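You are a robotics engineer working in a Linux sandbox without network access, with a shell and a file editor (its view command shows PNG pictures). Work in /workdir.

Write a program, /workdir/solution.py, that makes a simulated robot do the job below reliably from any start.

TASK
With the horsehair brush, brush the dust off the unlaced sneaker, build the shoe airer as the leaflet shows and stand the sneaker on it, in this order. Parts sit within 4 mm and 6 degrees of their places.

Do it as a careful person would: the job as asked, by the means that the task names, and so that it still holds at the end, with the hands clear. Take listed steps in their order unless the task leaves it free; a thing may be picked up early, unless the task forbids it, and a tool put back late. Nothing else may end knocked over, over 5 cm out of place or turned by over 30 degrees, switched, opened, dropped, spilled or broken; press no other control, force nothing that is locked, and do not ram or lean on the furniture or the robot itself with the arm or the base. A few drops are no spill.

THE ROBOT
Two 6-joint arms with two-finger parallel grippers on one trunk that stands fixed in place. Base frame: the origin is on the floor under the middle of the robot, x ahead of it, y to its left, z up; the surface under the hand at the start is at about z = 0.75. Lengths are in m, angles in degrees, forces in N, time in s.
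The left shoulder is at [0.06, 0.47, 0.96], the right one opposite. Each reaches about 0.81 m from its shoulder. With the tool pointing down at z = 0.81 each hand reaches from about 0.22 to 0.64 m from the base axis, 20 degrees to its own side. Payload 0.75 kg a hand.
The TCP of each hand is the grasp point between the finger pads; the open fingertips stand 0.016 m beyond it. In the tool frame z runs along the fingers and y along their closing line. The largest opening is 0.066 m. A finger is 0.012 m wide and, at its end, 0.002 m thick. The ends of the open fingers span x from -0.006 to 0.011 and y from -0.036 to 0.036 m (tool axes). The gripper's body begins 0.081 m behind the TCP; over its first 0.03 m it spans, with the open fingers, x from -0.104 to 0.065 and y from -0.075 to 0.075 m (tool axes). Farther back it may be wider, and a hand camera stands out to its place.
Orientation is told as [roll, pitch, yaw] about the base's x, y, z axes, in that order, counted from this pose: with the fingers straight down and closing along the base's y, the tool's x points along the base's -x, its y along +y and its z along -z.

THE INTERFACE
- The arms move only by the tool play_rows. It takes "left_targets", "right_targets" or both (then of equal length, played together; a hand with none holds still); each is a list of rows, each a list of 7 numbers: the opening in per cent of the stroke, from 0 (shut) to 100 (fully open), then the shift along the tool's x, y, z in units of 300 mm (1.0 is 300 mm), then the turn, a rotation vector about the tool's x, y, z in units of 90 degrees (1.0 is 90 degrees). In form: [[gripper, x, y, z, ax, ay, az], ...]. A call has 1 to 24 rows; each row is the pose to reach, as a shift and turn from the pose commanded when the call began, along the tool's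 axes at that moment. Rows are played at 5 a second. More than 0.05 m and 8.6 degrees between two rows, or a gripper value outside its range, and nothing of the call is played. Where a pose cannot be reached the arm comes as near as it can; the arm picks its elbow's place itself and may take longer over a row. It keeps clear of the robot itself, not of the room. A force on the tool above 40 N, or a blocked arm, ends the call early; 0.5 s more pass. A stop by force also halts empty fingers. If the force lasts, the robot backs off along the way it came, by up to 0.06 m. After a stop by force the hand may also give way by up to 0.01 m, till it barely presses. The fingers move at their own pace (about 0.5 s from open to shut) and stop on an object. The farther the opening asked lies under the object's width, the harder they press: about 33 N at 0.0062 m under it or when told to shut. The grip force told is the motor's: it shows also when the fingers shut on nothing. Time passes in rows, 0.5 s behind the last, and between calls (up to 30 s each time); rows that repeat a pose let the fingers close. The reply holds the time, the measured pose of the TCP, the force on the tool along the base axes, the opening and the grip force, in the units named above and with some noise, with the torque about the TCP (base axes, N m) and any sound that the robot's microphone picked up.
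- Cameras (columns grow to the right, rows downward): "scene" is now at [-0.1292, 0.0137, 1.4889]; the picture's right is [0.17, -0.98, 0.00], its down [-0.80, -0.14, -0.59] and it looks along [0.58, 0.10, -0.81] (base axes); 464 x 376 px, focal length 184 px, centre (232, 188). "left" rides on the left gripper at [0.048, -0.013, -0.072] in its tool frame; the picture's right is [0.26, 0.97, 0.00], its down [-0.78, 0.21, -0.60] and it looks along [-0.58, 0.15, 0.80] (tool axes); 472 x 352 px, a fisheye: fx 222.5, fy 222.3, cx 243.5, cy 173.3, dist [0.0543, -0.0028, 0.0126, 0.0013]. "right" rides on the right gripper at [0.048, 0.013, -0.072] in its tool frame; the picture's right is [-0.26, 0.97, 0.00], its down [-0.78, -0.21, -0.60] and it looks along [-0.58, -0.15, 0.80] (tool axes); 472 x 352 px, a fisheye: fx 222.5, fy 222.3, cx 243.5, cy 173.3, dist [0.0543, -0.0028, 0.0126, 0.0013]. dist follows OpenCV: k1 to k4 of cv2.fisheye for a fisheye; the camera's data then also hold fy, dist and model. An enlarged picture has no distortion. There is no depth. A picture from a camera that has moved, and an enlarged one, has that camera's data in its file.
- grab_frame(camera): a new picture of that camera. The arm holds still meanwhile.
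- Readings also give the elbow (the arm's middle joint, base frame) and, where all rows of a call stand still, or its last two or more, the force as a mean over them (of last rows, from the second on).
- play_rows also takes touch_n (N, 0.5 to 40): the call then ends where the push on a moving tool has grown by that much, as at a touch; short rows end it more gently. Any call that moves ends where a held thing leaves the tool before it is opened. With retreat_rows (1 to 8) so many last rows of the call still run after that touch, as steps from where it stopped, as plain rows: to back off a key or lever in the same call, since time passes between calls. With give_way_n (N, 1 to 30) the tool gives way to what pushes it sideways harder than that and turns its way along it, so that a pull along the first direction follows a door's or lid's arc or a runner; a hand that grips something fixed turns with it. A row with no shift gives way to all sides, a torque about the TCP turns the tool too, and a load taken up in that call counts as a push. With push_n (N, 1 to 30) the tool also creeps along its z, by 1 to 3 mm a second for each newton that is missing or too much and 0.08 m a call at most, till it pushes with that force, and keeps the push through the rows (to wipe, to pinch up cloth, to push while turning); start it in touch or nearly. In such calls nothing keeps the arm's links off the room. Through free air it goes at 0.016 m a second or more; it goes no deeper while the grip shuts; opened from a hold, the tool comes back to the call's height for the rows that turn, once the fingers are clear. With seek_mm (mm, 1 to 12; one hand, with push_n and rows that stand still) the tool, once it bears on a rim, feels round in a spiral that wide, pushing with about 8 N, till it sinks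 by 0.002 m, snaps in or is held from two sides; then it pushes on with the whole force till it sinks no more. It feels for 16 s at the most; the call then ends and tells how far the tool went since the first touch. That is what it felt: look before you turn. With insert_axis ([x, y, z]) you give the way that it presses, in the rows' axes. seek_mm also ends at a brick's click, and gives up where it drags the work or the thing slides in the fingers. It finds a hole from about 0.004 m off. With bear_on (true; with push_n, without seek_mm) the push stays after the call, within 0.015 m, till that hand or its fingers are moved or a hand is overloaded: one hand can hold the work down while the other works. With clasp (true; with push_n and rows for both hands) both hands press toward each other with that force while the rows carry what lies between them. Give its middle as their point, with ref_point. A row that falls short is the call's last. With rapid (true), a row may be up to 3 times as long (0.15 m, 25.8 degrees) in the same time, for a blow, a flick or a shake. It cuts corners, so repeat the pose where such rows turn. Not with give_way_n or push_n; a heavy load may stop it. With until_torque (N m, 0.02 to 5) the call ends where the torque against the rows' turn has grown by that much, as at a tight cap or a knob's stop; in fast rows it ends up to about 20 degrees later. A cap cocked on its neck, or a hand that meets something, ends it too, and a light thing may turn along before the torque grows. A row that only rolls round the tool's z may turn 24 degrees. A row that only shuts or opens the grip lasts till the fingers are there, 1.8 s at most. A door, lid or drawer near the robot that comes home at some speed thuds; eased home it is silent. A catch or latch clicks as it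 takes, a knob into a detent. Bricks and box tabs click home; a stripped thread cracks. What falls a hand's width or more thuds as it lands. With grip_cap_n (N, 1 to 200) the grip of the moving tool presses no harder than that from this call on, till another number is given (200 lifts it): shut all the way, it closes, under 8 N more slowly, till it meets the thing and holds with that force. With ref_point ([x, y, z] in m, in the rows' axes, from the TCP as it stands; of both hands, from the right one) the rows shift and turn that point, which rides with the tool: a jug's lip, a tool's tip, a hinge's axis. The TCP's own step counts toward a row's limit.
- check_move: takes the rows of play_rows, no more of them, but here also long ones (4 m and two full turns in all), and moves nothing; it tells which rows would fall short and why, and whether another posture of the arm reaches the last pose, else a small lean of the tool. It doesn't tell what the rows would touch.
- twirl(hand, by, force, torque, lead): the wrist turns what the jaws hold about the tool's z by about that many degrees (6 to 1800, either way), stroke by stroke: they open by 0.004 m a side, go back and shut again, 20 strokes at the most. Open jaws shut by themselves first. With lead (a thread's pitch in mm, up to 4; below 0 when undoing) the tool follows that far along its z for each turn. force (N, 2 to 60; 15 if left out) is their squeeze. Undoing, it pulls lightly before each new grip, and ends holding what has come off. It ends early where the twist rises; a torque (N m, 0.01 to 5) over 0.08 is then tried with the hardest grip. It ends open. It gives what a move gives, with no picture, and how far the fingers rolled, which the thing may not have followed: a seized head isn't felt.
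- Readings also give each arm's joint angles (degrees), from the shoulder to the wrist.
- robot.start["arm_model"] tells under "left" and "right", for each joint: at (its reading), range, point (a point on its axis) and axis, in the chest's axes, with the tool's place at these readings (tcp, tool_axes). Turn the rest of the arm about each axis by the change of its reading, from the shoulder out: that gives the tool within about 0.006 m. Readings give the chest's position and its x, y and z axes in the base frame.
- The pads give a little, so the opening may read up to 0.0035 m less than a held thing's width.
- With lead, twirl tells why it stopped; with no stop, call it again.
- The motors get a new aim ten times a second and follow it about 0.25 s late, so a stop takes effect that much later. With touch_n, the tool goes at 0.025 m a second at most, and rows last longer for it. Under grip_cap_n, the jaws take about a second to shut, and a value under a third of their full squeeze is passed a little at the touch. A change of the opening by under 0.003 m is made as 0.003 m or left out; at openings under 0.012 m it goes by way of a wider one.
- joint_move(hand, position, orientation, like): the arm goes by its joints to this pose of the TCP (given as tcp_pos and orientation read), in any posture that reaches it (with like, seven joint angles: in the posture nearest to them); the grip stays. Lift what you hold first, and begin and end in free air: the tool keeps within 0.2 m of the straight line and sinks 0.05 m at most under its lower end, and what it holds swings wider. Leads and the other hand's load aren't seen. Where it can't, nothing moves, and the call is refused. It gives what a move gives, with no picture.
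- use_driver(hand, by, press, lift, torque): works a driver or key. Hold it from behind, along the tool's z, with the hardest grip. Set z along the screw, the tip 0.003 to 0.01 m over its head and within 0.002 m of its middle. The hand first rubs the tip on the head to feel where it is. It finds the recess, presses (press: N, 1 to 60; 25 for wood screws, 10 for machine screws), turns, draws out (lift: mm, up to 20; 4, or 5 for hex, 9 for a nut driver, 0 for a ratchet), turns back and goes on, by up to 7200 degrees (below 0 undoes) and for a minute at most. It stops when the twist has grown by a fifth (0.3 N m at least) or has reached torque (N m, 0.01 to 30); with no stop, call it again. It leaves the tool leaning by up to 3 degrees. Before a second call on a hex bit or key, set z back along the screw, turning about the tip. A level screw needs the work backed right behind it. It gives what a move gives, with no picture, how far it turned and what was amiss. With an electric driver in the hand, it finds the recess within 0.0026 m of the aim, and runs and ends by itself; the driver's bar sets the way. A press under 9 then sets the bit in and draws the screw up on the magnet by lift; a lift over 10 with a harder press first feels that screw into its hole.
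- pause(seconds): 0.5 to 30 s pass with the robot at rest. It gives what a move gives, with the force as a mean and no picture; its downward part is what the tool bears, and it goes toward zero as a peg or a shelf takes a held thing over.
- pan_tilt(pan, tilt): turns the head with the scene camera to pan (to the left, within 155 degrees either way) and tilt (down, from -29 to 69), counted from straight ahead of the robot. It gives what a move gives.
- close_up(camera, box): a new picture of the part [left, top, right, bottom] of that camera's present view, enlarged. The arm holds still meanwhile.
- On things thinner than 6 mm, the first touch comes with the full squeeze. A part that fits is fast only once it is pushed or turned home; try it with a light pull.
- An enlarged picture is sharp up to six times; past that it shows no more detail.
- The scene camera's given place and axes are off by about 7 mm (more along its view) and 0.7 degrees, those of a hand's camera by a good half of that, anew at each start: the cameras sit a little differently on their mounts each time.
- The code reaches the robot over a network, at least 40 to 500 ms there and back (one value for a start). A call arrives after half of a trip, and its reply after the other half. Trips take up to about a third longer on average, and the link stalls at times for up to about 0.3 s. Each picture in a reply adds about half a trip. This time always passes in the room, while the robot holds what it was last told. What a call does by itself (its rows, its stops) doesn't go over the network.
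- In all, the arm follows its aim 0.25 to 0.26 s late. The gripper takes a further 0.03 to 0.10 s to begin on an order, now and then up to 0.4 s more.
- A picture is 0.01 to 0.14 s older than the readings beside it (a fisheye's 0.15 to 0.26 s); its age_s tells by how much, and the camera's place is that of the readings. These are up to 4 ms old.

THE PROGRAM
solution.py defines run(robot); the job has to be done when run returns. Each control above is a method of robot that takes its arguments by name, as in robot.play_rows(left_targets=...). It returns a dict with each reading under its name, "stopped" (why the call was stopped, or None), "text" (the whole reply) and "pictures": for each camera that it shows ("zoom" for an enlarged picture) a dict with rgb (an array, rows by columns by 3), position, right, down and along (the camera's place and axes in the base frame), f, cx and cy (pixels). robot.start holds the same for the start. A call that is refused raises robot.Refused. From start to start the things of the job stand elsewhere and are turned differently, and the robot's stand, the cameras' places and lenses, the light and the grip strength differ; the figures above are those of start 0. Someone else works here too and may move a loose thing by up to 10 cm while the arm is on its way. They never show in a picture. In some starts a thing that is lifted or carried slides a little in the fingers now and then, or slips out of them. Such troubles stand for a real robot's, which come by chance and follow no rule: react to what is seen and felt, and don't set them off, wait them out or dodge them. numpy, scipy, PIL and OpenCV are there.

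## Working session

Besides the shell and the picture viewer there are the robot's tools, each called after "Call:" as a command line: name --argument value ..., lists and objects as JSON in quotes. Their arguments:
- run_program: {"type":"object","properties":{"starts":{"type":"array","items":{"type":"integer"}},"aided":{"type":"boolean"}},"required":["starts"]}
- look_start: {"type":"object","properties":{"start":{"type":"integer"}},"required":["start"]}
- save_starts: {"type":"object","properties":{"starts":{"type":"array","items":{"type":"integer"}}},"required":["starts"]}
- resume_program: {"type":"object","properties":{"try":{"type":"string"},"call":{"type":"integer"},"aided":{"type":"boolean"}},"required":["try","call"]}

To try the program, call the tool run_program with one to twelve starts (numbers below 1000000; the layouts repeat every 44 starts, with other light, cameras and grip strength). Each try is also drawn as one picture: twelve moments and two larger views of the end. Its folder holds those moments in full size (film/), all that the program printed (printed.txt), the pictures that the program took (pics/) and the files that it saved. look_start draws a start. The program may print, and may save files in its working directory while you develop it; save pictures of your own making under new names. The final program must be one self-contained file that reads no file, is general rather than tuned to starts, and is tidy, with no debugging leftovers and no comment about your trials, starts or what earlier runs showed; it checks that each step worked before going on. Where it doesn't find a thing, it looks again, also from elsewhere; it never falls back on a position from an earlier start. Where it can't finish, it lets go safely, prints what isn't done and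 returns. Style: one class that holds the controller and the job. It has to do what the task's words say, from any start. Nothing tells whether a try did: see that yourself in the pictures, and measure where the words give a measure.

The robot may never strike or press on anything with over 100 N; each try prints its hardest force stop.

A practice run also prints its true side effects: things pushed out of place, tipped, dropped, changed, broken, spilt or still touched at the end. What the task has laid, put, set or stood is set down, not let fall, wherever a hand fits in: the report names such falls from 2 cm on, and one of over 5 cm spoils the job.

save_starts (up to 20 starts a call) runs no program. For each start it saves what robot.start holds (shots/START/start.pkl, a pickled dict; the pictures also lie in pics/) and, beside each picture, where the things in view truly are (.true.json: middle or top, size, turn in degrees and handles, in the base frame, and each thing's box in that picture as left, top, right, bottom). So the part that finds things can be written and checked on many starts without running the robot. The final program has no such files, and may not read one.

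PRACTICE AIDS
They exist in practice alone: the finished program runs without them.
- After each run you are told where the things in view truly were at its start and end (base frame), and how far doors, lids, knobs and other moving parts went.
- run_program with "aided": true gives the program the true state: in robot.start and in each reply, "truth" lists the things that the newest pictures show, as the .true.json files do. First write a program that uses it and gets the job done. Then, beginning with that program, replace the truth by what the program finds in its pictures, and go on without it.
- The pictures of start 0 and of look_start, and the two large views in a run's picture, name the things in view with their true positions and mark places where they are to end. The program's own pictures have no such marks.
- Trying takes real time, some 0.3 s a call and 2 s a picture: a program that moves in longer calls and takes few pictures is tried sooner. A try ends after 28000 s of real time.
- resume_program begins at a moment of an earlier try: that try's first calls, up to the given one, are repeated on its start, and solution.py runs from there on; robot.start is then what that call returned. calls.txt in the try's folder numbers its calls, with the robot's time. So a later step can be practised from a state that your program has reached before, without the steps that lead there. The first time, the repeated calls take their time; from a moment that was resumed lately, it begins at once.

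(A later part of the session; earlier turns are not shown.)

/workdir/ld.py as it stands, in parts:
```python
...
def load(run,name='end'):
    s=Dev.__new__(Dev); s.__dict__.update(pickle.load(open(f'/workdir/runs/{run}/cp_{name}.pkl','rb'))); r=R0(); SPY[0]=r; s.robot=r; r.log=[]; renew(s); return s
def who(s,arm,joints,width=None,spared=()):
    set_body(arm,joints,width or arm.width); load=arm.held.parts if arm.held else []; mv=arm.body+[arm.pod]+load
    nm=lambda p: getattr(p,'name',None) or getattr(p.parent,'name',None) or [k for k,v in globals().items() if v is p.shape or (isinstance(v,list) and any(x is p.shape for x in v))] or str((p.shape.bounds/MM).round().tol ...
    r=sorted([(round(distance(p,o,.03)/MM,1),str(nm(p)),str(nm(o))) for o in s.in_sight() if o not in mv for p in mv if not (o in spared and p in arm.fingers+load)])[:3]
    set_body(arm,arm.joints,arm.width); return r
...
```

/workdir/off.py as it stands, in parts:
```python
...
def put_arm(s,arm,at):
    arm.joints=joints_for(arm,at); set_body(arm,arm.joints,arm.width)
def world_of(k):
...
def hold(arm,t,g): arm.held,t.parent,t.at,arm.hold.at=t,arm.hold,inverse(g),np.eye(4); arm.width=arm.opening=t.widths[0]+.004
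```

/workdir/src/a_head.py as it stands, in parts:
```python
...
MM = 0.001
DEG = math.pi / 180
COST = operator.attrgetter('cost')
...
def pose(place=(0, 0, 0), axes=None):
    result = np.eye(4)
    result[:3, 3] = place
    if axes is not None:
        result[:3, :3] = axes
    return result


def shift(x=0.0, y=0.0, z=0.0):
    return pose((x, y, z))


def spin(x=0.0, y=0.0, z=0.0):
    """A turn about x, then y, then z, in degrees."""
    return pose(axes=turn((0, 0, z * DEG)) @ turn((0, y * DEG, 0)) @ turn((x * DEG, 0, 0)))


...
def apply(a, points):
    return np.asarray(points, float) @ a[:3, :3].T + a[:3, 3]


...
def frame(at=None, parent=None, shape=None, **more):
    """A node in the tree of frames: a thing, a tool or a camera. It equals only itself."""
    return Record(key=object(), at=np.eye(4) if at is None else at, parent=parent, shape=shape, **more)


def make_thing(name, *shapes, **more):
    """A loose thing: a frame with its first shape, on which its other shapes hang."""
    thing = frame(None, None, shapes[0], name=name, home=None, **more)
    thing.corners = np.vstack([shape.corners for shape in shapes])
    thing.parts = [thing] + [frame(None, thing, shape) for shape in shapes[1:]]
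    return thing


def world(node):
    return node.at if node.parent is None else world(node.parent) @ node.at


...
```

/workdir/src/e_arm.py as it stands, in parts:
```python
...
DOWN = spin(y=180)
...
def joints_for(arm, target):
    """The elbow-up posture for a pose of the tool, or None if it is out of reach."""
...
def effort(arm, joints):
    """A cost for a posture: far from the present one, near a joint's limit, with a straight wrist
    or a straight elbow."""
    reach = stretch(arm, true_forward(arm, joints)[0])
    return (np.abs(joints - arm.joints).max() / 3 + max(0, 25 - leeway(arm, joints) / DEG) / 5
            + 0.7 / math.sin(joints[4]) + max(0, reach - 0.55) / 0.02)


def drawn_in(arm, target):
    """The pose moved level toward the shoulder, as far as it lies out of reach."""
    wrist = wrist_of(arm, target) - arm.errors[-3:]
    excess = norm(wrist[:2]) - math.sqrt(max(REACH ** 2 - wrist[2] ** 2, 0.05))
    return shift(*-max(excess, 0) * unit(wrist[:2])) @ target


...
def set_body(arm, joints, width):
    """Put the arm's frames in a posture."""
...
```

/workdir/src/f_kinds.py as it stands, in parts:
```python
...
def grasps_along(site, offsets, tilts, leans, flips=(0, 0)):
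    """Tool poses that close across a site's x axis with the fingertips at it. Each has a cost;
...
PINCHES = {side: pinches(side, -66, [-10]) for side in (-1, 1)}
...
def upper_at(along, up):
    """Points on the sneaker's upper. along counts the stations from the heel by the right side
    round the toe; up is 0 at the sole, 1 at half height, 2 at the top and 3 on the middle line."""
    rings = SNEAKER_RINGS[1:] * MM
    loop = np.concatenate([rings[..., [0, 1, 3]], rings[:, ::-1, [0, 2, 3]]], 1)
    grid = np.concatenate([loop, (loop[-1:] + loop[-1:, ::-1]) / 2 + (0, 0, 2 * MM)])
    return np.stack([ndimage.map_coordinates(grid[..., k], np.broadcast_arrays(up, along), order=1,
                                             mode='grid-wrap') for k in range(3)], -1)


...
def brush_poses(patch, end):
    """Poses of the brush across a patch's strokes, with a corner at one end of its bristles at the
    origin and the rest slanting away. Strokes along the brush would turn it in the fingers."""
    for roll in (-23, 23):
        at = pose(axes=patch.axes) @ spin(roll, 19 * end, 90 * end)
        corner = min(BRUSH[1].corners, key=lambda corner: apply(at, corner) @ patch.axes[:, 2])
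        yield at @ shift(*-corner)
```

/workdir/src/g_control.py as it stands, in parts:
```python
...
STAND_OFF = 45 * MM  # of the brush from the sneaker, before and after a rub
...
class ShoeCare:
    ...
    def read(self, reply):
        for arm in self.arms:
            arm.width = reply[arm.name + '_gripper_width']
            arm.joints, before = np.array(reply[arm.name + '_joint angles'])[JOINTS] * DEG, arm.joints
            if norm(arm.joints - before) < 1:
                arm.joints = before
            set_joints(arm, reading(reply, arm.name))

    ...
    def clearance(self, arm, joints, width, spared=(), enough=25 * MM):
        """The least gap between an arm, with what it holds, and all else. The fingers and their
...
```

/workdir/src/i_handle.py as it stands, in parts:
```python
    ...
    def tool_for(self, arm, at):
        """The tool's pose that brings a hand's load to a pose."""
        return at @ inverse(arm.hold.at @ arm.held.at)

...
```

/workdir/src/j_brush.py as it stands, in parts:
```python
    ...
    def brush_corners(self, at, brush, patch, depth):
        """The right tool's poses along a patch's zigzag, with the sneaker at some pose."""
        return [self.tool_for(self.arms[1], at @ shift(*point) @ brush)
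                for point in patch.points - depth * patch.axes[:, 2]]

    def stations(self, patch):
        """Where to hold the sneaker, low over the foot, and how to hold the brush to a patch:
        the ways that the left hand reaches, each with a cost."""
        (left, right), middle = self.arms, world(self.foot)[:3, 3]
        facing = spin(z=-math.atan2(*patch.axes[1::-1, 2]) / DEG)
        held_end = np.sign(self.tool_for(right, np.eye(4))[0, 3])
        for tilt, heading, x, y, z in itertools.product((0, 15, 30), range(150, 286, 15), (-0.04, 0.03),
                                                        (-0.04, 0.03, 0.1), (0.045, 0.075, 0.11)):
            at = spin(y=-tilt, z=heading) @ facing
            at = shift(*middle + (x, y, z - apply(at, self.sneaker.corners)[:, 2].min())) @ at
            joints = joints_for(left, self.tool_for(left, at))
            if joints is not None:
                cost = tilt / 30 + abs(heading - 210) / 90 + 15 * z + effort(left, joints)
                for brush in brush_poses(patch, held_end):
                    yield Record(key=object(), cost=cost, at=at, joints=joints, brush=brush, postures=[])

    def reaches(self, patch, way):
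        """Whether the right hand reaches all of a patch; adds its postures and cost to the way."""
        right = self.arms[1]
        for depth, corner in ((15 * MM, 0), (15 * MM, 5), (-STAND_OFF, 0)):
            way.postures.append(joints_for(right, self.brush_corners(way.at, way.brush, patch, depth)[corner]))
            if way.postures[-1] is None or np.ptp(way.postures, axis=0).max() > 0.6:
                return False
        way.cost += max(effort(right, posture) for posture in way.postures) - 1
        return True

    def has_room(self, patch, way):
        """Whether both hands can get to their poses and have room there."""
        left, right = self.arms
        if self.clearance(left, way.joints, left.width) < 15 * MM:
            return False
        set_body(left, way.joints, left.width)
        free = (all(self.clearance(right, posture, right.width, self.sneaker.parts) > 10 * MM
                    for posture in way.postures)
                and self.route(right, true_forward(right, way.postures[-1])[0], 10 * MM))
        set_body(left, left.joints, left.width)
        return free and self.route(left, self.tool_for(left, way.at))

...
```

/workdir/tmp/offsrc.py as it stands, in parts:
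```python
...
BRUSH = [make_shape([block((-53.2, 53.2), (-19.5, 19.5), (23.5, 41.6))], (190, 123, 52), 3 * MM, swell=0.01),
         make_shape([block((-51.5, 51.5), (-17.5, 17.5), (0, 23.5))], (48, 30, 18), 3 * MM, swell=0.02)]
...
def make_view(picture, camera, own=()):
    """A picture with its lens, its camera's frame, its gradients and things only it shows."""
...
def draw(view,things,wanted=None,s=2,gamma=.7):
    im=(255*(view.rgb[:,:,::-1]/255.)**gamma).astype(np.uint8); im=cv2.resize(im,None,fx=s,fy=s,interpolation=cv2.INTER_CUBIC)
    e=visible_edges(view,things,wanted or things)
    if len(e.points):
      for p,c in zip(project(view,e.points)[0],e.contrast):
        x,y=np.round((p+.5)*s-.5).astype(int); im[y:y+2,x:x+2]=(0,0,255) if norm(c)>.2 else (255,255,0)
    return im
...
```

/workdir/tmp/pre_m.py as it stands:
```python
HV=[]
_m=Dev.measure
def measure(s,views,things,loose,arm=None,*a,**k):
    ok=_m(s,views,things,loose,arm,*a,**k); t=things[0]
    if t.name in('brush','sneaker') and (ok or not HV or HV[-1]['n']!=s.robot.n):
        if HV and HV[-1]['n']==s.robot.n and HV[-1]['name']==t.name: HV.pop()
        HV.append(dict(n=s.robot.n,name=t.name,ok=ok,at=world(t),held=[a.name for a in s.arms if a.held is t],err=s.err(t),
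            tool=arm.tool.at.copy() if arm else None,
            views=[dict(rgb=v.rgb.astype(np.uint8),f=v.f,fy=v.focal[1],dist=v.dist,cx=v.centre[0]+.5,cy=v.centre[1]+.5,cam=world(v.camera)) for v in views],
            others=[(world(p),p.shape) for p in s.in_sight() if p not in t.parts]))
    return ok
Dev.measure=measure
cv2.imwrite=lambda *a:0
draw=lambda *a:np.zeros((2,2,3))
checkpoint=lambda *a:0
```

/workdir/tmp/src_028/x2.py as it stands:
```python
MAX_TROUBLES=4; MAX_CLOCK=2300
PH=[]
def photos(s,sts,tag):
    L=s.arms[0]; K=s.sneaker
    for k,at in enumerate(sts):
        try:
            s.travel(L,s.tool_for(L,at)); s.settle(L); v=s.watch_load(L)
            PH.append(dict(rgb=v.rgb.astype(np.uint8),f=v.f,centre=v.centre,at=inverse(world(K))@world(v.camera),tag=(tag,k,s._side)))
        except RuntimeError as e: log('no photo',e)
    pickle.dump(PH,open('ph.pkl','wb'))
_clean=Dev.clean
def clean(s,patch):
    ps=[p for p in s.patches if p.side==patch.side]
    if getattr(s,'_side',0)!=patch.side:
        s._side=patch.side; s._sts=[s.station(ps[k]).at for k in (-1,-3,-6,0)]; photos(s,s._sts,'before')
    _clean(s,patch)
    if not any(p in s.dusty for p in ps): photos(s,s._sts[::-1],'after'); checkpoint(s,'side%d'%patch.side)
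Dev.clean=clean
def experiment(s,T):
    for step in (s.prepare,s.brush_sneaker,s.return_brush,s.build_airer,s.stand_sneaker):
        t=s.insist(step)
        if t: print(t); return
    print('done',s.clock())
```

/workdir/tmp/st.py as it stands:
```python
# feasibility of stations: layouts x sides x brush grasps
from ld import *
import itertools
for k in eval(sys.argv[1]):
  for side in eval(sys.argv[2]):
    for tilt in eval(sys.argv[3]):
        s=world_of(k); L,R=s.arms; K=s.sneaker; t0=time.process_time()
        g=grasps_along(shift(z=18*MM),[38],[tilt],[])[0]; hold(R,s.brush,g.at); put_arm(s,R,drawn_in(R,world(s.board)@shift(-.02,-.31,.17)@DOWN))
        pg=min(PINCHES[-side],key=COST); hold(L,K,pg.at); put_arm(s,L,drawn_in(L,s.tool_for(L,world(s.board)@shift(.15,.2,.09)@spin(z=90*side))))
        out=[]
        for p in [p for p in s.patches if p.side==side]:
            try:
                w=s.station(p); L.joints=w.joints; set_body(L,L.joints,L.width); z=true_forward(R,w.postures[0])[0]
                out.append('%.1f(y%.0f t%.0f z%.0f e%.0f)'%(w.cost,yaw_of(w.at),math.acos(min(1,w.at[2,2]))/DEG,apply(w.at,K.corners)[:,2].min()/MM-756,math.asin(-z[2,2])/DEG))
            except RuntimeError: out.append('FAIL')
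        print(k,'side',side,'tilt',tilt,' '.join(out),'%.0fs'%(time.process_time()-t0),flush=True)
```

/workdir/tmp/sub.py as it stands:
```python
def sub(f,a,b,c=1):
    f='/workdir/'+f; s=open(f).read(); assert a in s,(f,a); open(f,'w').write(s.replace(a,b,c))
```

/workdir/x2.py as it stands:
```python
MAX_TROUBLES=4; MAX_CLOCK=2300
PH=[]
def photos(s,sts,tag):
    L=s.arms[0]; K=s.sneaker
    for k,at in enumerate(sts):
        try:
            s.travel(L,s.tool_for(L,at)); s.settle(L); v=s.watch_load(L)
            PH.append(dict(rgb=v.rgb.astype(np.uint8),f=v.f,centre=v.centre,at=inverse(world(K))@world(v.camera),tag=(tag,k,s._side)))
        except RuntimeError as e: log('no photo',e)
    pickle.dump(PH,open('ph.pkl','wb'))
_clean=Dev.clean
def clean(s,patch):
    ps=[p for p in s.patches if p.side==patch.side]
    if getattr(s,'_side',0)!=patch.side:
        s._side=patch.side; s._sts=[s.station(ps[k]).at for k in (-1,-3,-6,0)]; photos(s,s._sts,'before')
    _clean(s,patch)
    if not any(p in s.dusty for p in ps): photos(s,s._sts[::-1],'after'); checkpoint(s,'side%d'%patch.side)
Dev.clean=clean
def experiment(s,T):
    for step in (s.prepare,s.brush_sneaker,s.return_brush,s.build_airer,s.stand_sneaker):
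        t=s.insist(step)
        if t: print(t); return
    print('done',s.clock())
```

```bash
cd /workdir; cat > /tmp/e.py <<'E'
from sub import sub
sub('src/f_kinds.py','''    return np.stack([ndimage.map_coordinates(grid[..., k], np.broadcast_arrays(up, along), order=1,
                                             mode='grid-wrap') for k in range(3)], -1)
''','''    where = np.broadcast_arrays(np.expand_dims(up, -1), np.expand_dims(along, -1), range(3))
    return ndimage.map_coordinates(grid, where, order=1, mode='grid-wrap')
''')
E
PYTHONPATH=tmp python3 /tmp/e.py; cat py; cat ld.py; ls runs/028*/mv.pkl; ps aux | grep -c replay; timeout 500 ./py tmp/st.py "[3]" "[-1,1]" "[0]"
```

```text
#!/bin/bash
cd /workdir; PYTHONPATH=$PYTHONPATH:/workdir python3 "$@"
from off import *
def load(run,name='end'):
    s=Dev.__new__(Dev); s.__dict__.update(pickle.load(open(f'/workdir/runs/{run}/cp_{name}.pkl','rb'))); r=R0(); SPY[0]=r; s.robot=r; r.log=[]; renew(s); return s
def who(s,arm,joints,width=None,spared=()):
    set_body(arm,joints,width or arm.width); load=arm.held.parts if arm.held else []; mv=arm.body+[arm.pod]+load
    nm=lambda p: getattr(p,'name',None) or getattr(p.parent,'name',None) or [k for k,v in globals().items() if v is p.shape or (isinstance(v,list) and any(x is p.shape for x in v))] or str((p.shape.bounds/MM).round().tolist())
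    r=sorted([(round(distance(p,o,.03)/MM,1),str(nm(p)),str(nm(o))) for o in s.in_sight() if o not in mv for p in mv if not (o in spared and p in arm.fingers+load)])[:3]
    set_body(arm,arm.joints,arm.width); return r
def failed(k):
    from mock import Mock
    s=Mock.__new__(Mock); s.__dict__.update(pickle.load(open(f'/workdir/tmp/fail{k}.pkl','rb'))); return s
def why(s,arm,thing,at,grasps=None,n=6):
    out=[]
    for g in sorted(grasps or thing.grasps,key=lambda g:g.cost):
        t=at@g.at; q=joints_for(arm,t); lab=mmdeg(gap(DOWN,g.at)).round().tolist()
        if q is None or joints_for(arm,shift(z=.045)@t) is None: out.append((-100-abs(stretch(arm,t)-.4)/MM,lab,'reach %.0f'%(stretch(arm,t)/MM))); continue
        b=thing.parent,thing.at,arm.held; thing.parent,thing.at,arm.held=None,at,None; w=who(s,arm,q,thing.gape,[s.table,s.board]+thing.parts); thing.parent,thing.at,arm.held=b
        out.append((float(w[0][0]),lab,w[0][1:]))
    for o in sorted(out,key=lambda o:-o[0])[:n]: print(arm.name,o)
5
3 side -1 tilt 0 4.1(y62 t15 z110 e30) 3.4(y22 t15 z75 e36) 2.6(y-5 t30 z45 e42) 2.5(y-10 t30 z45 e49) 3.2(y-51 t30 z75 e42) FAIL 3.5(y-55 t30 z110 e32) 2.5(y-53 t30 z45 e47) 3.1(y-55 t30 z75 e40) 2.7(y-64 t30 z45 e49) 2.6(y-85 t30 z45 e57) 2.4(y-100 t15 z45 e58) 2.4(y-81 t15 z45 e50) 2.6(y-78 t30 z45 e61) 2.2(y-85 t15 z45 e61) 2.1(y-89 t0 z45 e52) 73s
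3 side 1 tilt 0 4.1(y128 t30 z110 e45) 3.8(y141 t15 z110 e36) 3.7(y178 t30 z45 e38) 3.7(y175 t0 z110 e14) 3.8(y172 t30 z45 e42) 3.6(y178 t30 z45 e51) 3.2(y-177 t30 z45 e58) 2.6(y-179 t30 z45 e69) 3.3(y-176 t15 z45 e46) 2.9(y167 t0 z110 e43) 2.8(y170 t0 z110 e54) 2.6(y-156 t15 z45 e59) 32sls: cannot access 'runs/028*/mv.pkl': No such file or directory
```

```bash
cd /workdir; ps aux | grep replay | head; cat tmp/rpm.sh; cat > tmp/st2.py <<'E'
from ld import *
import collections
k,side,idx=eval(sys.argv[1])
s=world_of(k); L,R=s.arms; K=s.sneaker
g=grasps_along(shift(z=18*MM),[38],[0],[])[0]; hold(R,s.brush,g.at); put_arm(s,R,drawn_in(R,world(s.board)@shift(-.02,-.31,.17)@DOWN))
pg=min(PINCHES[-side],key=COST); hold(L,K,pg.at); put_arm(s,L,drawn_in(L,s.tool_for(L,world(s.board)@shift(.15,.2,.09)@spin(z=90*side))))
p=[p for p in s.patches if p.side==side][idx]; print(p.axes.T.round(2), (p.points/MM).round())
c=collections.Counter(); n=0
for w in sorted(s.stations(p),key=COST):
    if not s.reaches(p,w): c['reach']+=1; continue
    if s.clearance(L,w.joints,L.width)<15*MM: c['left']+=1; continue
    set_body(L,w.joints,L.width)
    r=min(who(s,R,q,R.width,K.parts)[0] for q in w.postures); set_body(L,L.joints,L.width)
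    c[(r[1],r[2],round(r[0]/5)*5)]+=1; n+=1
    if n>40: break
for x in c.most_common(): print(x)
E
timeout 500 ./py tmp/st2.py "(3,-1,5)"
```

```text
agent     8122  0.0  0.1   5260  4208 ?        S    00:25   0:00 /bin/bash ./py replay.py 028_start133 tmp/src_028/x2.py pickle.dump(HV,open('/workdir/runs/028_start133/mv.pkl','wb')); print(len(HV))
agent     8300  0.0  0.1   5260  4140 ?        S    00:31   0:00 /bin/bash ./py replay.py 028_start193 tmp/src_028/x2.py pickle.dump(HV,open('/workdir/runs/028_start193/mv.pkl','wb')); print(len(HV))
agent     8434  0.0  0.0   3748  2268 ?        R    00:33   0:00 grep replay
#!/bin/bash
cd /workdir; SRC=/workdir/tmp/src_${2:-028} N=1 PRE="$(cat tmp/pre_m.py)" ./py replay.py $1 tmp/src_${2:-028}/x2.py "pickle.dump(HV,open('/workdir/runs/$1/mv.pkl','wb')); print(len(HV))" 2>&1 | tail -2 | cut -c1-200
[[ 0.96 -0.23 -0.15]
 [ 0.22  0.29  0.93]
 [-0.17 -0.93  0.33]] [[-107.  -33.   66.]
 [ -83.  -38.   64.]
 [-107.  -32.   70.]
 [ -83.  -37.   67.]
 [-106.  -31.   74.]
 [ -83.  -36.   70.]
 [-106.  -30.   76.]
 [ -83.  -36.   69.]
 [-107.  -32.   72.]
 [ -83.  -38.   66.]
 [-107.  -33.   68.]
 [ -83.  -39.   63.]]
('left', 76)
('reach', 71)
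(('brush', "['PLATFORM']", -10), 8)
(('brush', "['PLATFORM']", -35), 6)
(('brush', "['PLATFORM']", -20), 5)
(('brush', "['PLATFORM']", -30), 4)
(("['PALM']", "['PALM']", 10), 3)
(('brush', "['PLATFORM']", -5), 3)
(('brush', "['PLATFORM']", 0), 3)
(('brush', "['PLATFORM']", -15), 3)
(('brush', "['PLATFORM']", 5), 2)
(('brush', "['PLATFORM']", -25), 2)
(('brush', "['PLATFORM']", 10), 1)
(('brush', 'side', -10), 1)
```

```bash
cd /workdir; cat > /tmp/e.py <<'E'
from sub import sub
import re
f='src/j_brush.py'; t=open(f).read()
a=t.index('    def stations(self, patch):'); b=t.index('    def has_room(')
t=t[:a]+'''    def stations(self, patch):
        """Where to hold the sneaker, low over the foot, and how to hold the brush to a patch."""
        facing = spin(z=-math.atan2(*patch.axes[1::-1, 2]) / DEG)
        brushes = list(brush_poses(patch, np.sign(self.tool_for(self.arms[1], np.eye(4))[0, 3])))
        for tilt, heading in itertools.product((0, 15, 30), range(150, 286, 15)):
            turned = spin(y=-tilt, z=heading) @ facing
            middle = world(self.foot)[:3, 3] - (0, 0, apply(turned, self.sneaker.corners)[:, 2].min())
            for x, y, z, brush in itertools.product((-0.04, 0.03, 0.1), (-0.04, 0.03, 0.1),
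                                                    (0.045, 0.075, 0.11, 0.15), brushes):
                yield Record(key=object(), at=shift(*middle + (x, y, z)) @ turned, brush=brush,
                             cost=tilt / 30 + abs(heading - 210) / 90 + 15 * z, postures=[])

    def reaches(self, patch, way):
        """Whether the hands reach all of a patch; adds their postures and efforts to the way."""
        left, right = self.arms
        way.joints = joints_for(left, self.tool_for(left, way.at))
        if way.joints is None:
            return False
        for depth, corner in ((15 * MM, 0), (15 * MM, 5), (-STAND_OFF, 0)):
            tool = self.brush_corners(way.at, way.brush, patch, depth)[corner]
            way.postures.append(joints_for(right, tool))
            if way.postures[-1] is None or np.ptp(way.postures, axis=0).max() > 0.6:
                return False
        way.cost += effort(left, way.joints) + max(effort(right, joints) for joints in way.postures) - 2.3
        return True

'''+t[b:]
open(f,'w').write(t)
E
PYTHONPATH=tmp python3 /tmp/e.py;  timeout 560 ./py tmp/st.py "[3,11]" "[-1,1]" "[0]"
```

```text
3 side -1 tilt 0 2.8(y62 t15 z110 e30) 2.0(y36 t0 z110 e23) 1.3(y13 t15 z45 e29) 0.8(y-7 t15 z45 e37) 1.8(y-50 t15 z45 e29) FAIL 2.0(y-39 t15 z75 e18) 1.3(y-52 t0 z75 e22) 1.6(y-54 t0 z110 e13) 1.5(y-65 t15 z75 e36) 1.6(y-73 t15 z45 e45) 1.1(y-116 t0 z75 e46) 1.2(y-66 t0 z45 e37) 1.2(y-36 t0 z45 e43) 0.9(y-55 t0 z45 e53) 1.0(y-89 t0 z45 e52) 107s
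3 side 1 tilt 0 2.8(y128 t30 z110 e45) 2.5(y141 t15 z110 e36) 2.4(y178 t30 z45 e38) 2.4(y175 t0 z110 e14) 2.5(y172 t30 z45 e42) 2.3(y178 t30 z45 e51) 2.0(y-160 t15 z45 e48) 1.5(y169 t15 z75 e62) 2.0(y-176 t15 z45 e46) 1.9(y152 t0 z110 e43) 1.7(y-145 t0 z45 e70) 1.1(y-140 t0 z45 e81) 42s
11 side -1 tilt 0 1.9(y62 t15 z45 e30) 1.5(y37 t15 z45 e36) 1.2(y13 t15 z45 e29) 1.3(y8 t15 z45 e37) 2.2(y-20 t0 z110 e15) FAIL 2.3(y-24 t15 z75 e18) 1.5(y-22 t15 z45 e34) 1.9(y-39 t15 z75 e27) 1.8(y-50 t15 z75 e36) 1.3(y-73 t15 z45 e45) 0.9(y-116 t0 z75 e46) 1.9(y-51 t0 z75 e37) 1.3(y-80 t15 z45 e53) 0.9(y-85 t0 z45 e53) 0.8(y-104 t0 z45 e52) 80s
11 side 1 tilt 0 1.7(y128 t30 z45 e45) 0.9(y111 t0 z75 e23) 2.0(y133 t15 z75 e23) 1.1(y131 t15 z45 e38) 1.9(y142 t30 z45 e35) 2.1(y163 t30 z45 e47) 1.8(y-175 t15 z45 e46) 1.0(y-161 t15 z45 e55) 1.5(y154 t15 z45 e35) 0.7(y167 t0 z45 e43) 0.8(y-175 t0 z45 e54) 0.9(y-155 t0 z45 e52) 42s
```

```bash
cd /workdir; sed -i 's/if n>40: break/if n>60: break/' tmp/st2.py; sed -i 's/c\[(r\[1\],r\[2\],round(r\[0\]\/5)\*5)\]+=1; n+=1/c[(r[1],r[2],round(r[0]\/5)*5)]+=1; n+=1\n    if r[0]>8: print(r,P(w.at),s.has_room(p,w),[mmdeg(gap(DOWN,true_forward(R,q)[0])) for q in w.postures[-1:]])/' tmp/st2.py; timeout 500 ./py tmp/st2.py "(3,-1,5)"; cat tmp/r0.txt tmp/r1.txt; ls runs/028*/mv.pkl
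```

```text
[[ 0.96 -0.23 -0.15]
 [ 0.22  0.29  0.93]
 [-0.17 -0.93  0.33]] [[-107.  -33.   66.]
 [ -83.  -38.   64.]
 [-107.  -32.   70.]
 [ -83.  -37.   67.]
 [-106.  -31.   74.]
 [ -83.  -36.   70.]
 [-106.  -30.   76.]
 [ -83.  -36.   69.]
 [-107.  -32.   72.]
 [ -83.  -38.   66.]
 [-107.  -33.   68.]
 [ -83.  -39.   63.]]
(np.float64(9.4), "['PALM']", "['PALM']") (415 -55 800.0 y-64.7) False [array([262.8,   4.3, 898.1,  -8.1, -50.6,  -2.9])]
(np.float64(8.3), "['PALM']", "['PALM']") (415 -55 800.0 y-64.7) False [array([262. ,   8.3, 898.8,  34.8, -48.5,  17.3])]
(np.float64(8.3), "['PALM']", "['PALM']") (415 -55 800.0 y-79.7) False [array([283.6,  45.8, 898.8,  28.1, -52.4,   3.7])]
(np.float64(9.4), "['PALM']", "['PALM']") (415 -55 830.0 y-49.7) False [array([252.7, -37.1, 928.1,  -1.4, -51.3,  11. ])]
(np.float64(9.4), "['PALM']", "['PALM']") (415 -55 800.0 y-4.7) False [array([ 287.6, -157.1,  898.1,   19. ,  -49.8,   52.9])]
(np.float64(8.3), "['PALM']", "['PALM']") (415 -55 800.0 y-4.7) False [array([ 283.6, -155.9,  898.8,   58.4,  -26.4,   71.4])]
(np.float64(9.4), "['PALM']", "['PALM']") (415 15 800.0 y-4.7) False [array([287.6, -87.1, 898.1,  19. , -49.8,  52.9])]
(np.float64(8.3), "['PALM']", "['PALM']") (415 15 800.0 y-4.7) False [array([283.6, -85.9, 898.8,  58.4, -26.4,  71.4])]
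(np.float64(9.4), "['PALM']", "['PALM']") (415 -55 816.1 y-50.1) False [array([278.5, -22.2, 945. ,  -7. , -37.6,  14.3])]
(np.float64(9.4), "['PALM']", "['PALM']") (415 -55 830.0 y-64.7) False [array([262.8,   4.3, 928.1,  -8.1, -50.6,  -2.9])]
(np.float64(8.3), "['PALM']", "['PALM']") (415 -55 830.0 y-64.7) False [array([262. ,   8.3, 928.8,  34.8, -48.5,  17.3])]
(np.float64(9.4), "['PALM']", "['PALM']") (415 -55 830.0 y-34.7) False [array([253.6, -79.7, 928.1,   5.3, -51.4,  25. ])]
(np.float64(8.3), "['PALM']", "['PALM']") (415 -55 830.0 y-34.7) False [array([250.8, -76.7, 928.8,  47.3, -38.8,  44.5])]
(np.float64(9.4), "['PALM']", "['PALM']") (415 15 830.0 y-34.7) False [array([253.6,  -9.7, 928.1,   5.3, -51.4,  25. ])]
(np.float64(8.3), "['PALM']", "['PALM']") (415 15 830.0 y-34.7) False [array([250.8,  -6.7, 928.8,  47.3, -38.8,  44.5])]
(np.float64(8.3), "['PALM']", "['PALM']") (345 -55 800.0 y10.3) False [array([ 244.2, -186.4,  898.8,   63.3,  -19.1,   84.7])]
(np.float64(8.3), "['PALM']", "['PALM']") (345 15 800.0 y10.3) False [array([ 244.2, -116.4,  898.8,   63.3,  -19.1,   84.7])]
(np.float64(9.4), "['PALM']", "['PALM']") (415 15 800.0 y10.3) False [array([ 318.3, -116.6,  898.1,   26. ,  -48. ,   66.7])]
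(np.float64(8.3), "['PALM']", "['PALM']") (415 15 800.0 y10.3) False [array([ 314.2, -116.4,  898.8,   63.3,  -19.1,   84.7])]
(np.float64(8.3), "['PALM']", "['PALM']") (415 85 800.0 y10.3) False [array([314.2, -46.4, 898.8,  63.3, -19.1,  84.7])]
(np.float64(9.4), "['PALM']", "['PALM']") (345 -55 816.1 y-65.1) False [array([221.7,  12. , 945. , -11.8, -36.3,  -0.2])]
('left', 102)
('reach', 78)
(("['PALM']", "['PALM']", 10), 21)
(('brush', "['PLATFORM']", -10), 7)
(('brush', "['PLATFORM']", -35), 6)
(('brush', 'foot', 5), 6)
(('brush', "['PLATFORM']", -30), 4)
(('brush', "['PLATFORM']", 5), 3)
(('brush', "['PLATFORM']", -20), 3)
(('brush', "['PLATFORM']", -15), 3)
(('brush', "['PLATFORM']", -25), 2)
(('brush', 'side', 5), 2)
(('brush', 'foot', 10), 1)
(("['PALM']", "['FOREARM']", 5), 1)
(('brush', "['PLATFORM']", 10), 1)
(('brush', 'side', -10), 1)
#743 RELEASED sneaker off [ 4.5  3.   0.   0.   0.  -0.7] misplaced [5.1 4.5 0. ] TRUE(3 -27 894 y-91 t8) err(0.3 -1.1 -2.8) t=2057
148
#382 TROUBLE RuntimeError('the brush has shifted in the fingers') watch_load<watch_load<rest_brush<rub<clean<clean<clean<brush_sneaker t=945
100
#526 TROUBLE RuntimeError('the brush has shifted in the fingers') watch_load<watch_load<rest_brush<rub<clean<clean<clean<brush_sneaker t=1421
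149
#412 TROUBLE RuntimeError('the brush does not reach a part of the sneaker') station<clean<brush_sneaker t=1107
96
runs/028_start133/mv.pkl
runs/028_start179/mv.pkl
runs/028_start187/mv.pkl
runs/028_start193/mv.pkl
```

```bash
cd /workdir; cat > /tmp/e.py <<'E'
from sub import sub
sub('src/f_kinds.py','''    origin and the rest slanting away. Strokes along the brush would turn it in the fingers."""
    for roll in (-23, 23):
        at = pose(axes=patch.axes) @ spin(roll, 19 * end, 90 * end)
        corner = min(BRUSH[1].corners, key=lambda corner: apply(at, corner) @ patch.axes[:, 2])
        yield at @ shift(*-corner)
''','''    origin and the rest slanting away; each with a cost. Strokes along the brush would turn it in
    the fingers."""
    for roll, (cost, pitch) in itertools.product((-23, 23), ((0, 19), (1, 11))):
        at = pose(axes=patch.axes) @ spin(roll, pitch * end, 90 * end)
        corner = min(BRUSH[1].corners, key=lambda corner: apply(at, corner) @ patch.axes[:, 2])
        yield cost, at @ shift(*-corner)
''')
sub('src/j_brush.py','''            for x, y, z, brush in itertools.product((-0.04, 0.03, 0.1), (-0.04, 0.03, 0.1),
                                                    (0.045, 0.075, 0.11, 0.15), brushes):
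                yield Record(key=object(), at=shift(*middle + (x, y, z)) @ turned, brush=brush,
                             cost=tilt / 30 + abs(heading - 210) / 90 + 15 * z, postures=[])
''','''            for x, y, z, (cost, brush) in itertools.product((-0.04, 0.03, 0.1), (-0.04, 0.03, 0.1),
                                                            (0.045, 0.075, 0.11, 0.15), brushes):
                yield Record(key=object(), at=shift(*middle + (x, y, z)) @ turned, brush=brush,
                             cost=cost + tilt / 30 + abs(heading - 210) / 90 + 15 * z, postures=[])
''')
E
PYTHONPATH=tmp python3 /tmp/e.py
cat > /tmp/e2.py <<'E'
from sub import sub
sub('tmp/st.py',"out.append('%.1f(y%.0f t%.0f z%.0f e%.0f)'%(w.cost,","cl=min(who(s,R,q,R.width,K.parts)[0][0] for q in w.postures); out.append('%.1f(c%.0f y%.0f t%.0f z%.0f e%.0f)'%(w.cost,cl,")
E
PYTHONPATH=tmp python3 /tmp/e2.py; (timeout 560 ./py tmp/st.py "[3]" "[-1,1]" "[0,10]" > tmp/o0.txt &) ; timeout 560 ./py tmp/st.py "[17]" "[-1,1]" "[0,-10]"; sleep 5; cat tmp/o0.txt
```

```text
17 side -1 tilt 0 2.9(c16 y77 t0 z110 e17) 1.6(c15 y36 t0 z75 e23) 1.0(c25 y-2 t15 z45 e29) 0.8(c18 y-6 t0 z75 e23) 1.5(c13 y-35 t15 z45 e29) 1.9(c13 y-35 t0 z45 e31) 1.9(c17 y-39 t15 z75 e18) 1.0(c11 y-37 t0 z45 e22) 1.5(c27 y-54 t15 z75 e27) 1.1(c12 y-65 t15 z45 e36) 1.0(c21 y-88 t15 z45 e45) 0.8(c30 y-115 t15 z45 e58) 1.0(c16 y-66 t0 z45 e37) 1.0(c19 y-51 t0 z45 e43) 0.8(c24 y-70 t0 z45 e53) 0.7(c28 y-89 t0 z45 e52) 57s
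17 side -1 tilt -10 2.8(c30 y62 t15 z110 e21) 1.4(c16 y66 t0 z110 e14) 1.3(c21 y-2 t15 z45 e19) 0.9(c15 y-6 t0 z75 e14) 2.0(c30 y-35 t15 z75 e19) 0.9(c19 y-35 t0 z45 e29) 1.9(c17 y-39 t15 z75 e8) 1.1(c11 y-37 t0 z45 e12) 1.5(c15 y-54 t15 z75 e17) 1.5(c30 y-65 t15 z75 e26) 1.1(c25 y-88 t15 z45 e35) 0.9(c30 y-115 t15 z45 e50) 1.0(c16 y-66 t0 z45 e27) 0.5(c20 y-81 t0 z45 e49) 1.1(c26 y-55 t0 z45 e47) 0.5(c11 y-104 t0 z45 e72) 53s
17 side 1 tilt 0 2.3(c25 y127 t0 z110 e19) 1.8(c20 y126 t0 z110 e23) 2.7(c20 y163 t15 z75 e25) 2.1(c27 y130 t0 z110 e24) 2.4(c15 y157 t30 z45 e42) 2.1(c30 y163 t30 z45 e47) 1.7(c13 y170 t15 z45 e46) 1.1(c30 y-161 t15 z45 e55) 1.8(c17 y169 t15 z45 e46) 1.5(c21 y-178 t15 z45 e54) 1.0(c30 y-175 t0 z45 e54) 0.9(c30 y-155 t0 z45 e52) 35s
17 side 1 tilt -10 2.5(c25 y127 t0 z110 e9) 2.0(c23 y126 t0 z110 e14) 2.8(c20 y163 t15 z75 e15) 2.0(c21 y161 t15 z45 e19) 2.5(c16 y172 t30 z45 e32) 2.3(c30 y163 t30 z45 e41) 2.0(c13 y170 t15 z45 e37) 1.2(c30 y-161 t15 z45 e48) 2.0(c23 y169 t15 z45 e36) 1.6(c14 y-178 t0 z45 e50) 1.1(c15 y-175 t0 z45 e61) 0.6(c30 y-170 t0 z45 e50) 42s
3 side -1 tilt 0 2.8(c19 y62 t15 z110 e30) 2.0(c13 y36 t0 z110 e23) 1.3(c16 y13 t15 z45 e29) 0.8(c21 y-7 t15 z45 e37) 1.8(c10 y-50 t15 z45 e29) 2.2(c11 y-65 t0 z45 e31) 2.0(c17 y-39 t15 z75 e18) 1.3(c14 y-52 t0 z75 e22) 1.6(c12 y-54 t0 z110 e13) 1.5(c15 y-65 t15 z75 e36) 1.6(c16 y-73 t15 z45 e45) 1.1(c18 y-116 t0 z75 e46) 1.2(c18 y-66 t0 z45 e37) 1.2(c14 y-36 t0 z45 e43) 0.9(c17 y-55 t0 z45 e53) 1.0(c28 y-89 t0 z45 e52) 86s
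3 side -1 tilt 10 3.1(c24 y32 t15 z110 e39) 2.0(c13 y36 t0 z110 e33) 1.2(c16 y13 t15 z45 e39) 0.8(c19 y-7 t15 z45 e46) 1.6(c20 y-50 t0 z110 e25) 1.7(c10 y-65 t0 z45 e41) 2.0(c22 y-40 t30 z45 e41) 1.3(c10 y-53 t30 z45 e68) 1.6(c16 y-54 t0 z110 e23) 1.5(c15 y-65 t15 z75 e46) 1.3(c16 y-73 t15 z45 e54) 1.0(c18 y-116 t0 z75 e56) 1.7(c24 y-65 t30 z45 e56) 1.1(c14 y-66 t0 z45 e49) 0.7(c16 y-85 t0 z45 e57) 0.7(c25 y-104 t0 z45 e53) 92s
```

```bash
cd /workdir; cat tmp/pre_m.py; cat off.py; cat > tmp/q.py <<'E'
from ld import *
for r in (133,179,187,193):
    HV=pickle.load(open(f'runs/028_start{r}/mv.pkl','rb'))
    print(r,len(HV),list(HV[0].keys()) if isinstance(HV[0],dict) else type(HV[0]))
E
./py tmp/q.py
```

```text
HV=[]
_m=Dev.measure
def measure(s,views,things,loose,arm=None,*a,**k):
    ok=_m(s,views,things,loose,arm,*a,**k); t=things[0]
    if t.name in('brush','sneaker') and (ok or not HV or HV[-1]['n']!=s.robot.n):
        if HV and HV[-1]['n']==s.robot.n and HV[-1]['name']==t.name: HV.pop()
        HV.append(dict(n=s.robot.n,name=t.name,ok=ok,at=world(t),held=[a.name for a in s.arms if a.held is t],err=s.err(t),
            tool=arm.tool.at.copy() if arm else None,
            views=[dict(rgb=v.rgb.astype(np.uint8),f=v.f,fy=v.focal[1],dist=v.dist,cx=v.centre[0]+.5,cy=v.centre[1]+.5,cam=world(v.camera)) for v in views],
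            others=[(world(p),p.shape) for p in s.in_sight() if p not in t.parts]))
    return ok
Dev.measure=measure
cv2.imwrite=lambda *a:0
draw=lambda *a:np.zeros((2,2,3))
checkpoint=lambda *a:0
# offline ShoeCare with things at their true places: s=world_of(layout)
import glob,json,pickle,sys,time,warnings; warnings.simplefilter("ignore")
_src=''.join(open(f).read() for f in sorted(glob.glob('/workdir/src/[a-y]_*.py')))+open('/workdir/wrap.py').read()
open('/workdir/tmp/offsrc.py','w').write(_src); exec(compile(_src,'/workdir/tmp/offsrc.py','exec'))
class R0:
    n=0
def put_arm(s,arm,at):
    arm.joints=joints_for(arm,at); set_body(arm,arm.joints,arm.width)
def world_of(k):
    r=R0(); r.start=pickle.load(open(f'/workdir/shots/{k}/start.pkl','rb')); SPY[0]=r; s=ShoeCare(r); T={}
    for f in sorted(glob.glob(f'/workdir/shots/{k}/pics/*.true.json'),key=lambda f:'scene' not in f):
        D={}
        for t in json.load(open(f))['things']: D.setdefault(t['name'],[]).append(t)
        for n,v in D.items():
            if len(v)>len(T.get(n,[])): T[n]=v
    s.board.at=shift(*T['airer foot'][0]['centre'][:2],BOARD_TOP); s.known=[s.board,s.foot]+s.sides
    for t,x,y in zip(s.known[1:],(0,-.05,.05),(0,.275,.275)): t.parent,t.at=s.board,shift(x,y)
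    s.room.append(frame(None,s.board,KEEP_OUT))
    for ts,n,o in ((s.slats,'airer slat',90),([s.heel_stop],'heel stop',90),([s.brush],'horsehair brush',0),([s.sneaker],'unlaced sneaker',0)):
        for t,x in zip(ts,T.get(n,[])): t.at=shift(*x['centre'][:2],.756 if 'a' in n[:1] or n[:4]=='heel' else .75)@spin(z=x['yaw']+o); s.known.append(t)
    for a in s.arms: put_arm(s,a,PARKED[a.name])
    return s
def hold(arm,t,g): arm.held,t.parent,t.at,arm.hold.at=t,arm.hold,inverse(g),np.eye(4); arm.width=arm.opening=t.widths[0]+.004
133 148 ['n', 'name', 'ok', 'at', 'held', 'err', 'tool', 'views', 'others']
179 149 ['n', 'name', 'ok', 'at', 'held', 'err', 'tool', 'views', 'others']
187 100 ['n', 'name', 'ok', 'at', 'held', 'err', 'tool', 'views', 'others']
193 96 ['n', 'name', 'ok', 'at', 'held', 'err', 'tool', 'views', 'others']
```

```bash
cd /workdir; cat > tmp/mv.py <<'E'
from ld import *
def mv(r,name='brush'):
    return [h for h in pickle.load(open(f'/workdir/runs/{r}/mv.pkl','rb')) if h['name']==name]
def views_of(h): return [make_view(v,frame(v['cam'])) for v in h['views']]
def things_of(h,shapes,at=None):
    t=make_thing('b',*shapes); t.at=h['at'].copy() if at is None else at
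    return t,[frame(a,None,sh) for a,sh in h['others']]+t.parts
def tile(ims,cols):
    h=max(i.shape[0] for i in ims); w=max(i.shape[1] for i in ims); ims=[np.pad(i,((0,h-i.shape[0]),(0,w-i.shape[1]),(0,0))) for i in ims]
    ims+=[np.zeros_like(ims[0])]*(-len(ims)%cols)
    return np.vstack([np.hstack(ims[i:i+cols]) for i in range(0,len(ims),cols)])
E
cat > tmp/q.py <<'E'
from mv import *
ims=[]
for r in (133,187,193):
    H=mv(f'028_start{r}')
    print(r,[(h['n'],''.join(x[0] for x in h['held']),int(h['ok']),len(h['views'])) for h in H][:70])
    for h in [H[2],H[3]]+[H[8]]:
        v=views_of(h)[0]; t,th=things_of(h,BRUSH); ims.append(draw(v,th,t.parts,s=1))
cv2.imwrite('tmp/a.png',tile(ims,3))
E
PYTHONPATH=tmp ./py tmp/q.py
```

```text
Traceback (most recent call last):
  File "/workdir/tmp/q.py", line 1, in <module>
    from mv import *
  File "/workdir/tmp/mv.py", line 1, in <module>
    from ld import *
  File "/workdir/ld.py", line 1, in <module>
    from off import *
  File "/workdir/off.py", line 4, in <module>
    open('/workdir/tmp/offsrc.py','w').write(_src); exec(compile(_src,'/workdir/tmp/offsrc.py','exec'))
                                                    ~~~~^^^^^^^^^^^^^^^^^^^^^^^^^^^^^^^^^^^^^^^^^^^^^^^
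  File "/workdir/tmp/offsrc.py", line 15, in <module>
    import cv2
ModuleNotFoundError: No module named 'cv2'
```

View /workdir/tmp/a.png

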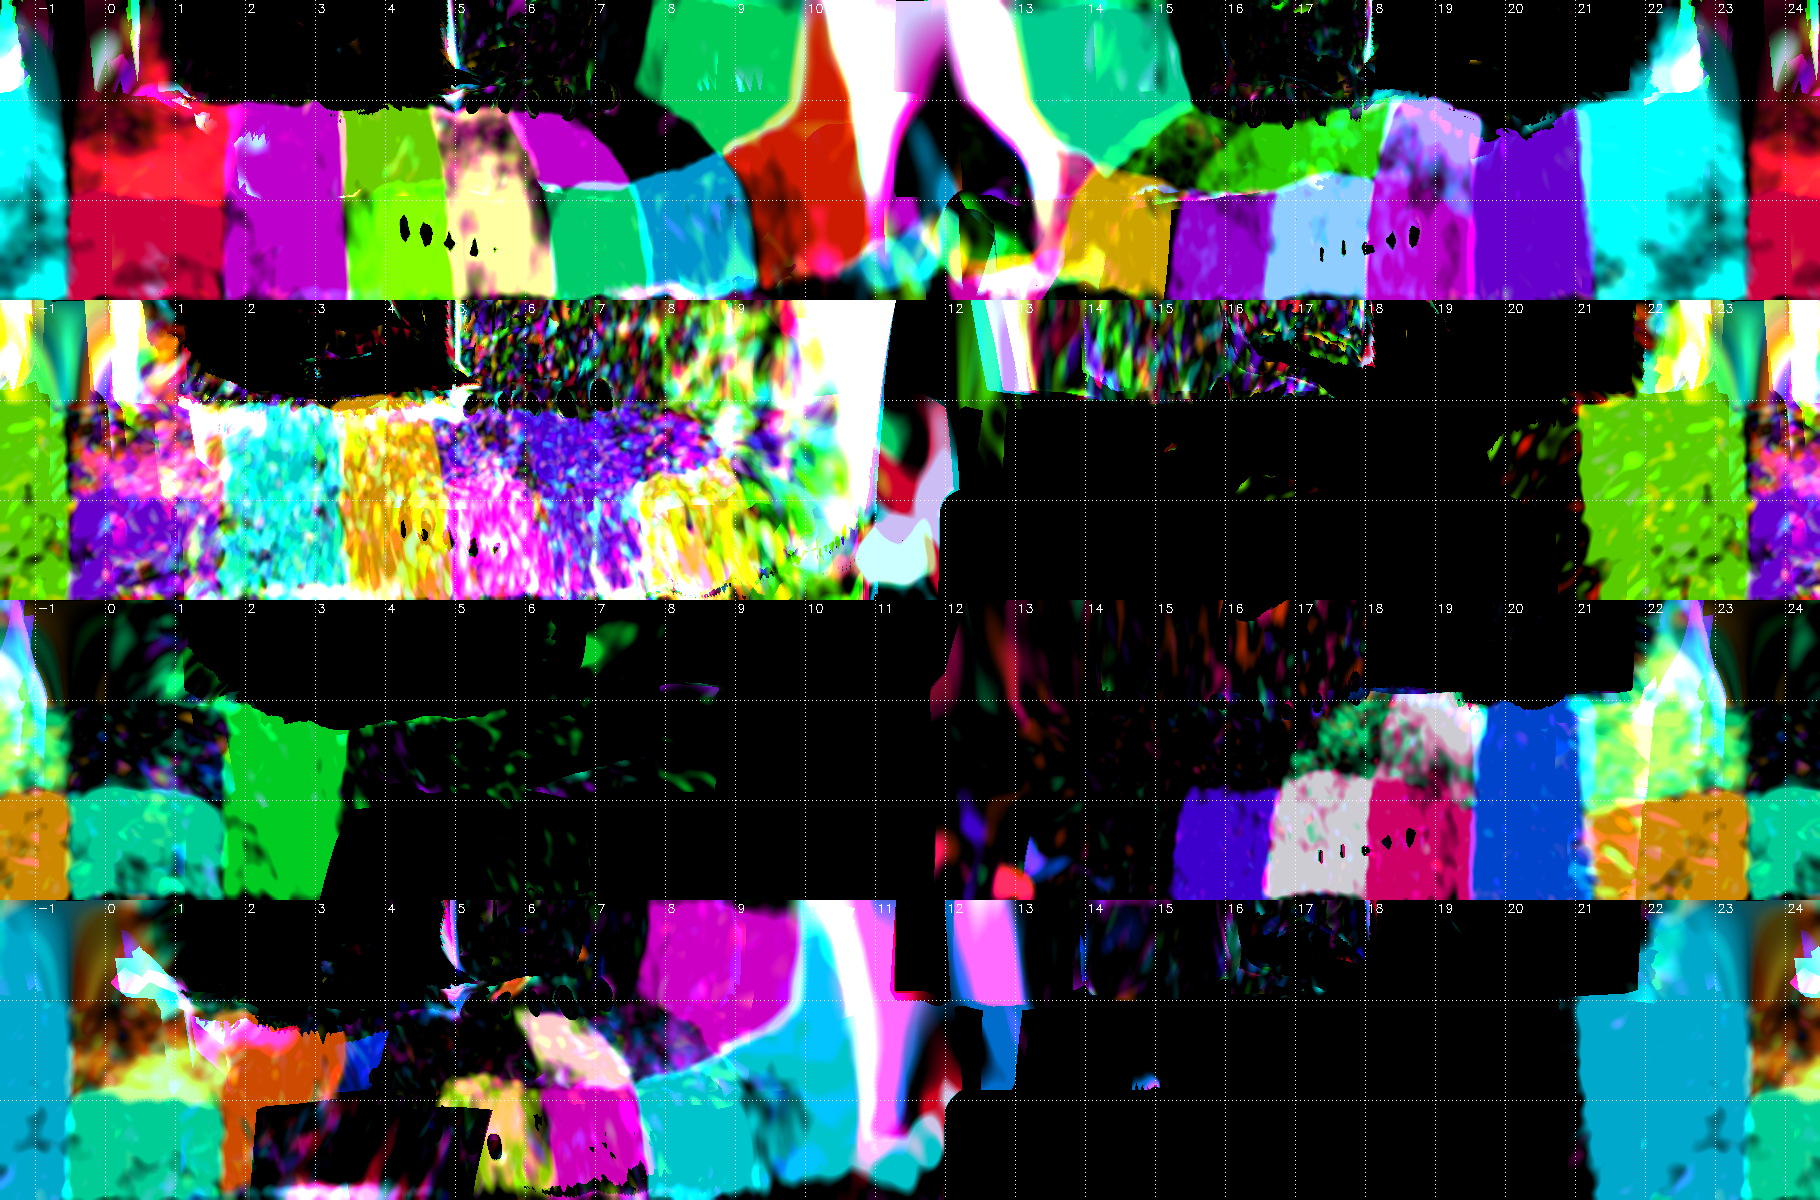

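```bash
cd /workdir; ./py tmp/q.py
```

```text
133 [(36, '', 1, 1), (39, '', 1, 1), (41, '', 1, 1), (46, 'r', 1, 1), (94, 'r', 1, 1), (100, 'r', 1, 1), (106, 'r', 1, 1), (115, 'r', 1, 1), (121, 'r', 1, 1), (127, 'r', 1, 1), (137, 'r', 1, 1), (144, 'r', 1, 1), (155, 'r', 1, 1), (163, 'r', 1, 1), (171, 'r', 1, 1), (181, 'r', 1, 1), (188, 'r', 1, 1), (199, 'r', 1, 1), (207, 'r', 1, 1), (216, 'r', 1, 1), (222, 'r', 1, 1), (232, 'r', 1, 1), (239, 'r', 1, 1), (248, 'r', 1, 1), (254, 'r', 1, 1), (310, 'r', 1, 1), (317, 'r', 1, 1), (331, 'r', 1, 1), (342, 'r', 1, 1), (353, 'r', 1, 1), (364, 'r', 1, 1), (372, 'r', 1, 1), (380, 'r', 1, 1), (391, 'r', 1, 1), (399, 'r', 1, 1), (409, 'r', 1, 1), (416, 'r', 1, 1), (426, 'r', 1, 1), (433, 'r', 1, 1), (442, 'r', 1, 1), (448, 'r', 1, 1), (454, 'r', 1, 1), (460, 'r', 1, 1), (485, 'r', 1, 2), (488, 'r', 1, 2), (491, 'r', 1, 2), (496, '', 1, 1), (639, '', 1, 1)]
187 [(36, '', 1, 1), (38, '', 1, 1), (40, '', 1, 1), (47, 'l', 0, 2), (50, 'l', 1, 2), (53, 'l', 1, 2), (56, 'l', 1, 2), (60, '', 1, 1), (70, '', 1, 1), (72, '', 1, 1), (74, '', 1, 1), (76, '', 1, 1), (82, 'l', 1, 2), (85, 'l', 1, 2), (88, 'l', 1, 2), (92, '', 1, 1), (94, '', 1, 1), (96, '', 1, 1), (101, 'r', 1, 1), (133, 'r', 1, 1), (142, 'r', 1, 1), (151, 'r', 1, 1), (163, 'r', 1, 1), (172, 'r', 1, 1), (182, 'r', 1, 1), (196, 'r', 1, 2), (199, 'r', 1, 2), (202, 'r', 1, 2), (206, '', 1, 1), (216, '', 1, 1), (218, '', 1, 1), (220, '', 1, 1), (222, '', 1, 1), (227, 'r', 1, 1), (252, 'r', 1, 2), (255, 'r', 1, 2), (258, 'r', 1, 2), (262, '', 1, 1), (272, '', 1, 1), (274, '', 1, 1), (276, '', 1, 1), (278, '', 1, 1), (283, 'r', 1, 1), (317, 'r', 1, 1), (326, 'r', 1, 1), (339, 'r', 1, 1), (349, 'r', 1, 1), (359, 'r', 1, 1), (372, 'r', 1, 1), (382, 'r', 0, 1)]
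193 [(36, '', 1, 1), (39, '', 1, 1), (41, '', 1, 1), (48, 'l', 0, 2), (51, 'l', 0, 2), (58, '', 1, 1), (68, '', 1, 1), (70, '', 1, 1), (73, '', 1, 1), (75, '', 1, 1), (87, '', 1, 1), (89, '', 1, 1), (92, '', 1, 1), (94, '', 1, 1), (100, 'l', 0, 2), (103, 'l', 0, 2), (109, '', 0, 1), (121, '', 1, 1), (122, '', 1, 1), (124, '', 1, 1), (126, '', 1, 1), (131, 'r', 1, 1), (164, 'r', 1, 1), (173, 'r', 1, 1), (186, 'r', 1, 1), (196, 'r', 1, 1), (210, 'r', 1, 1), (221, 'r', 1, 1), (236, 'r', 1, 1), (248, 'r', 1, 1), (262, 'r', 1, 1), (273, 'r', 1, 1), (284, 'r', 1, 1), (297, 'r', 1, 1), (307, 'r', 1, 1), (317, 'r', 1, 1), (328, 'r', 1, 1), (336, 'r', 1, 1), (348, 'r', 1, 1), (357, 'r', 1, 1), (366, 'r', 1, 1), (372, 'r', 1, 1), (378, 'r', 1, 1)]
```

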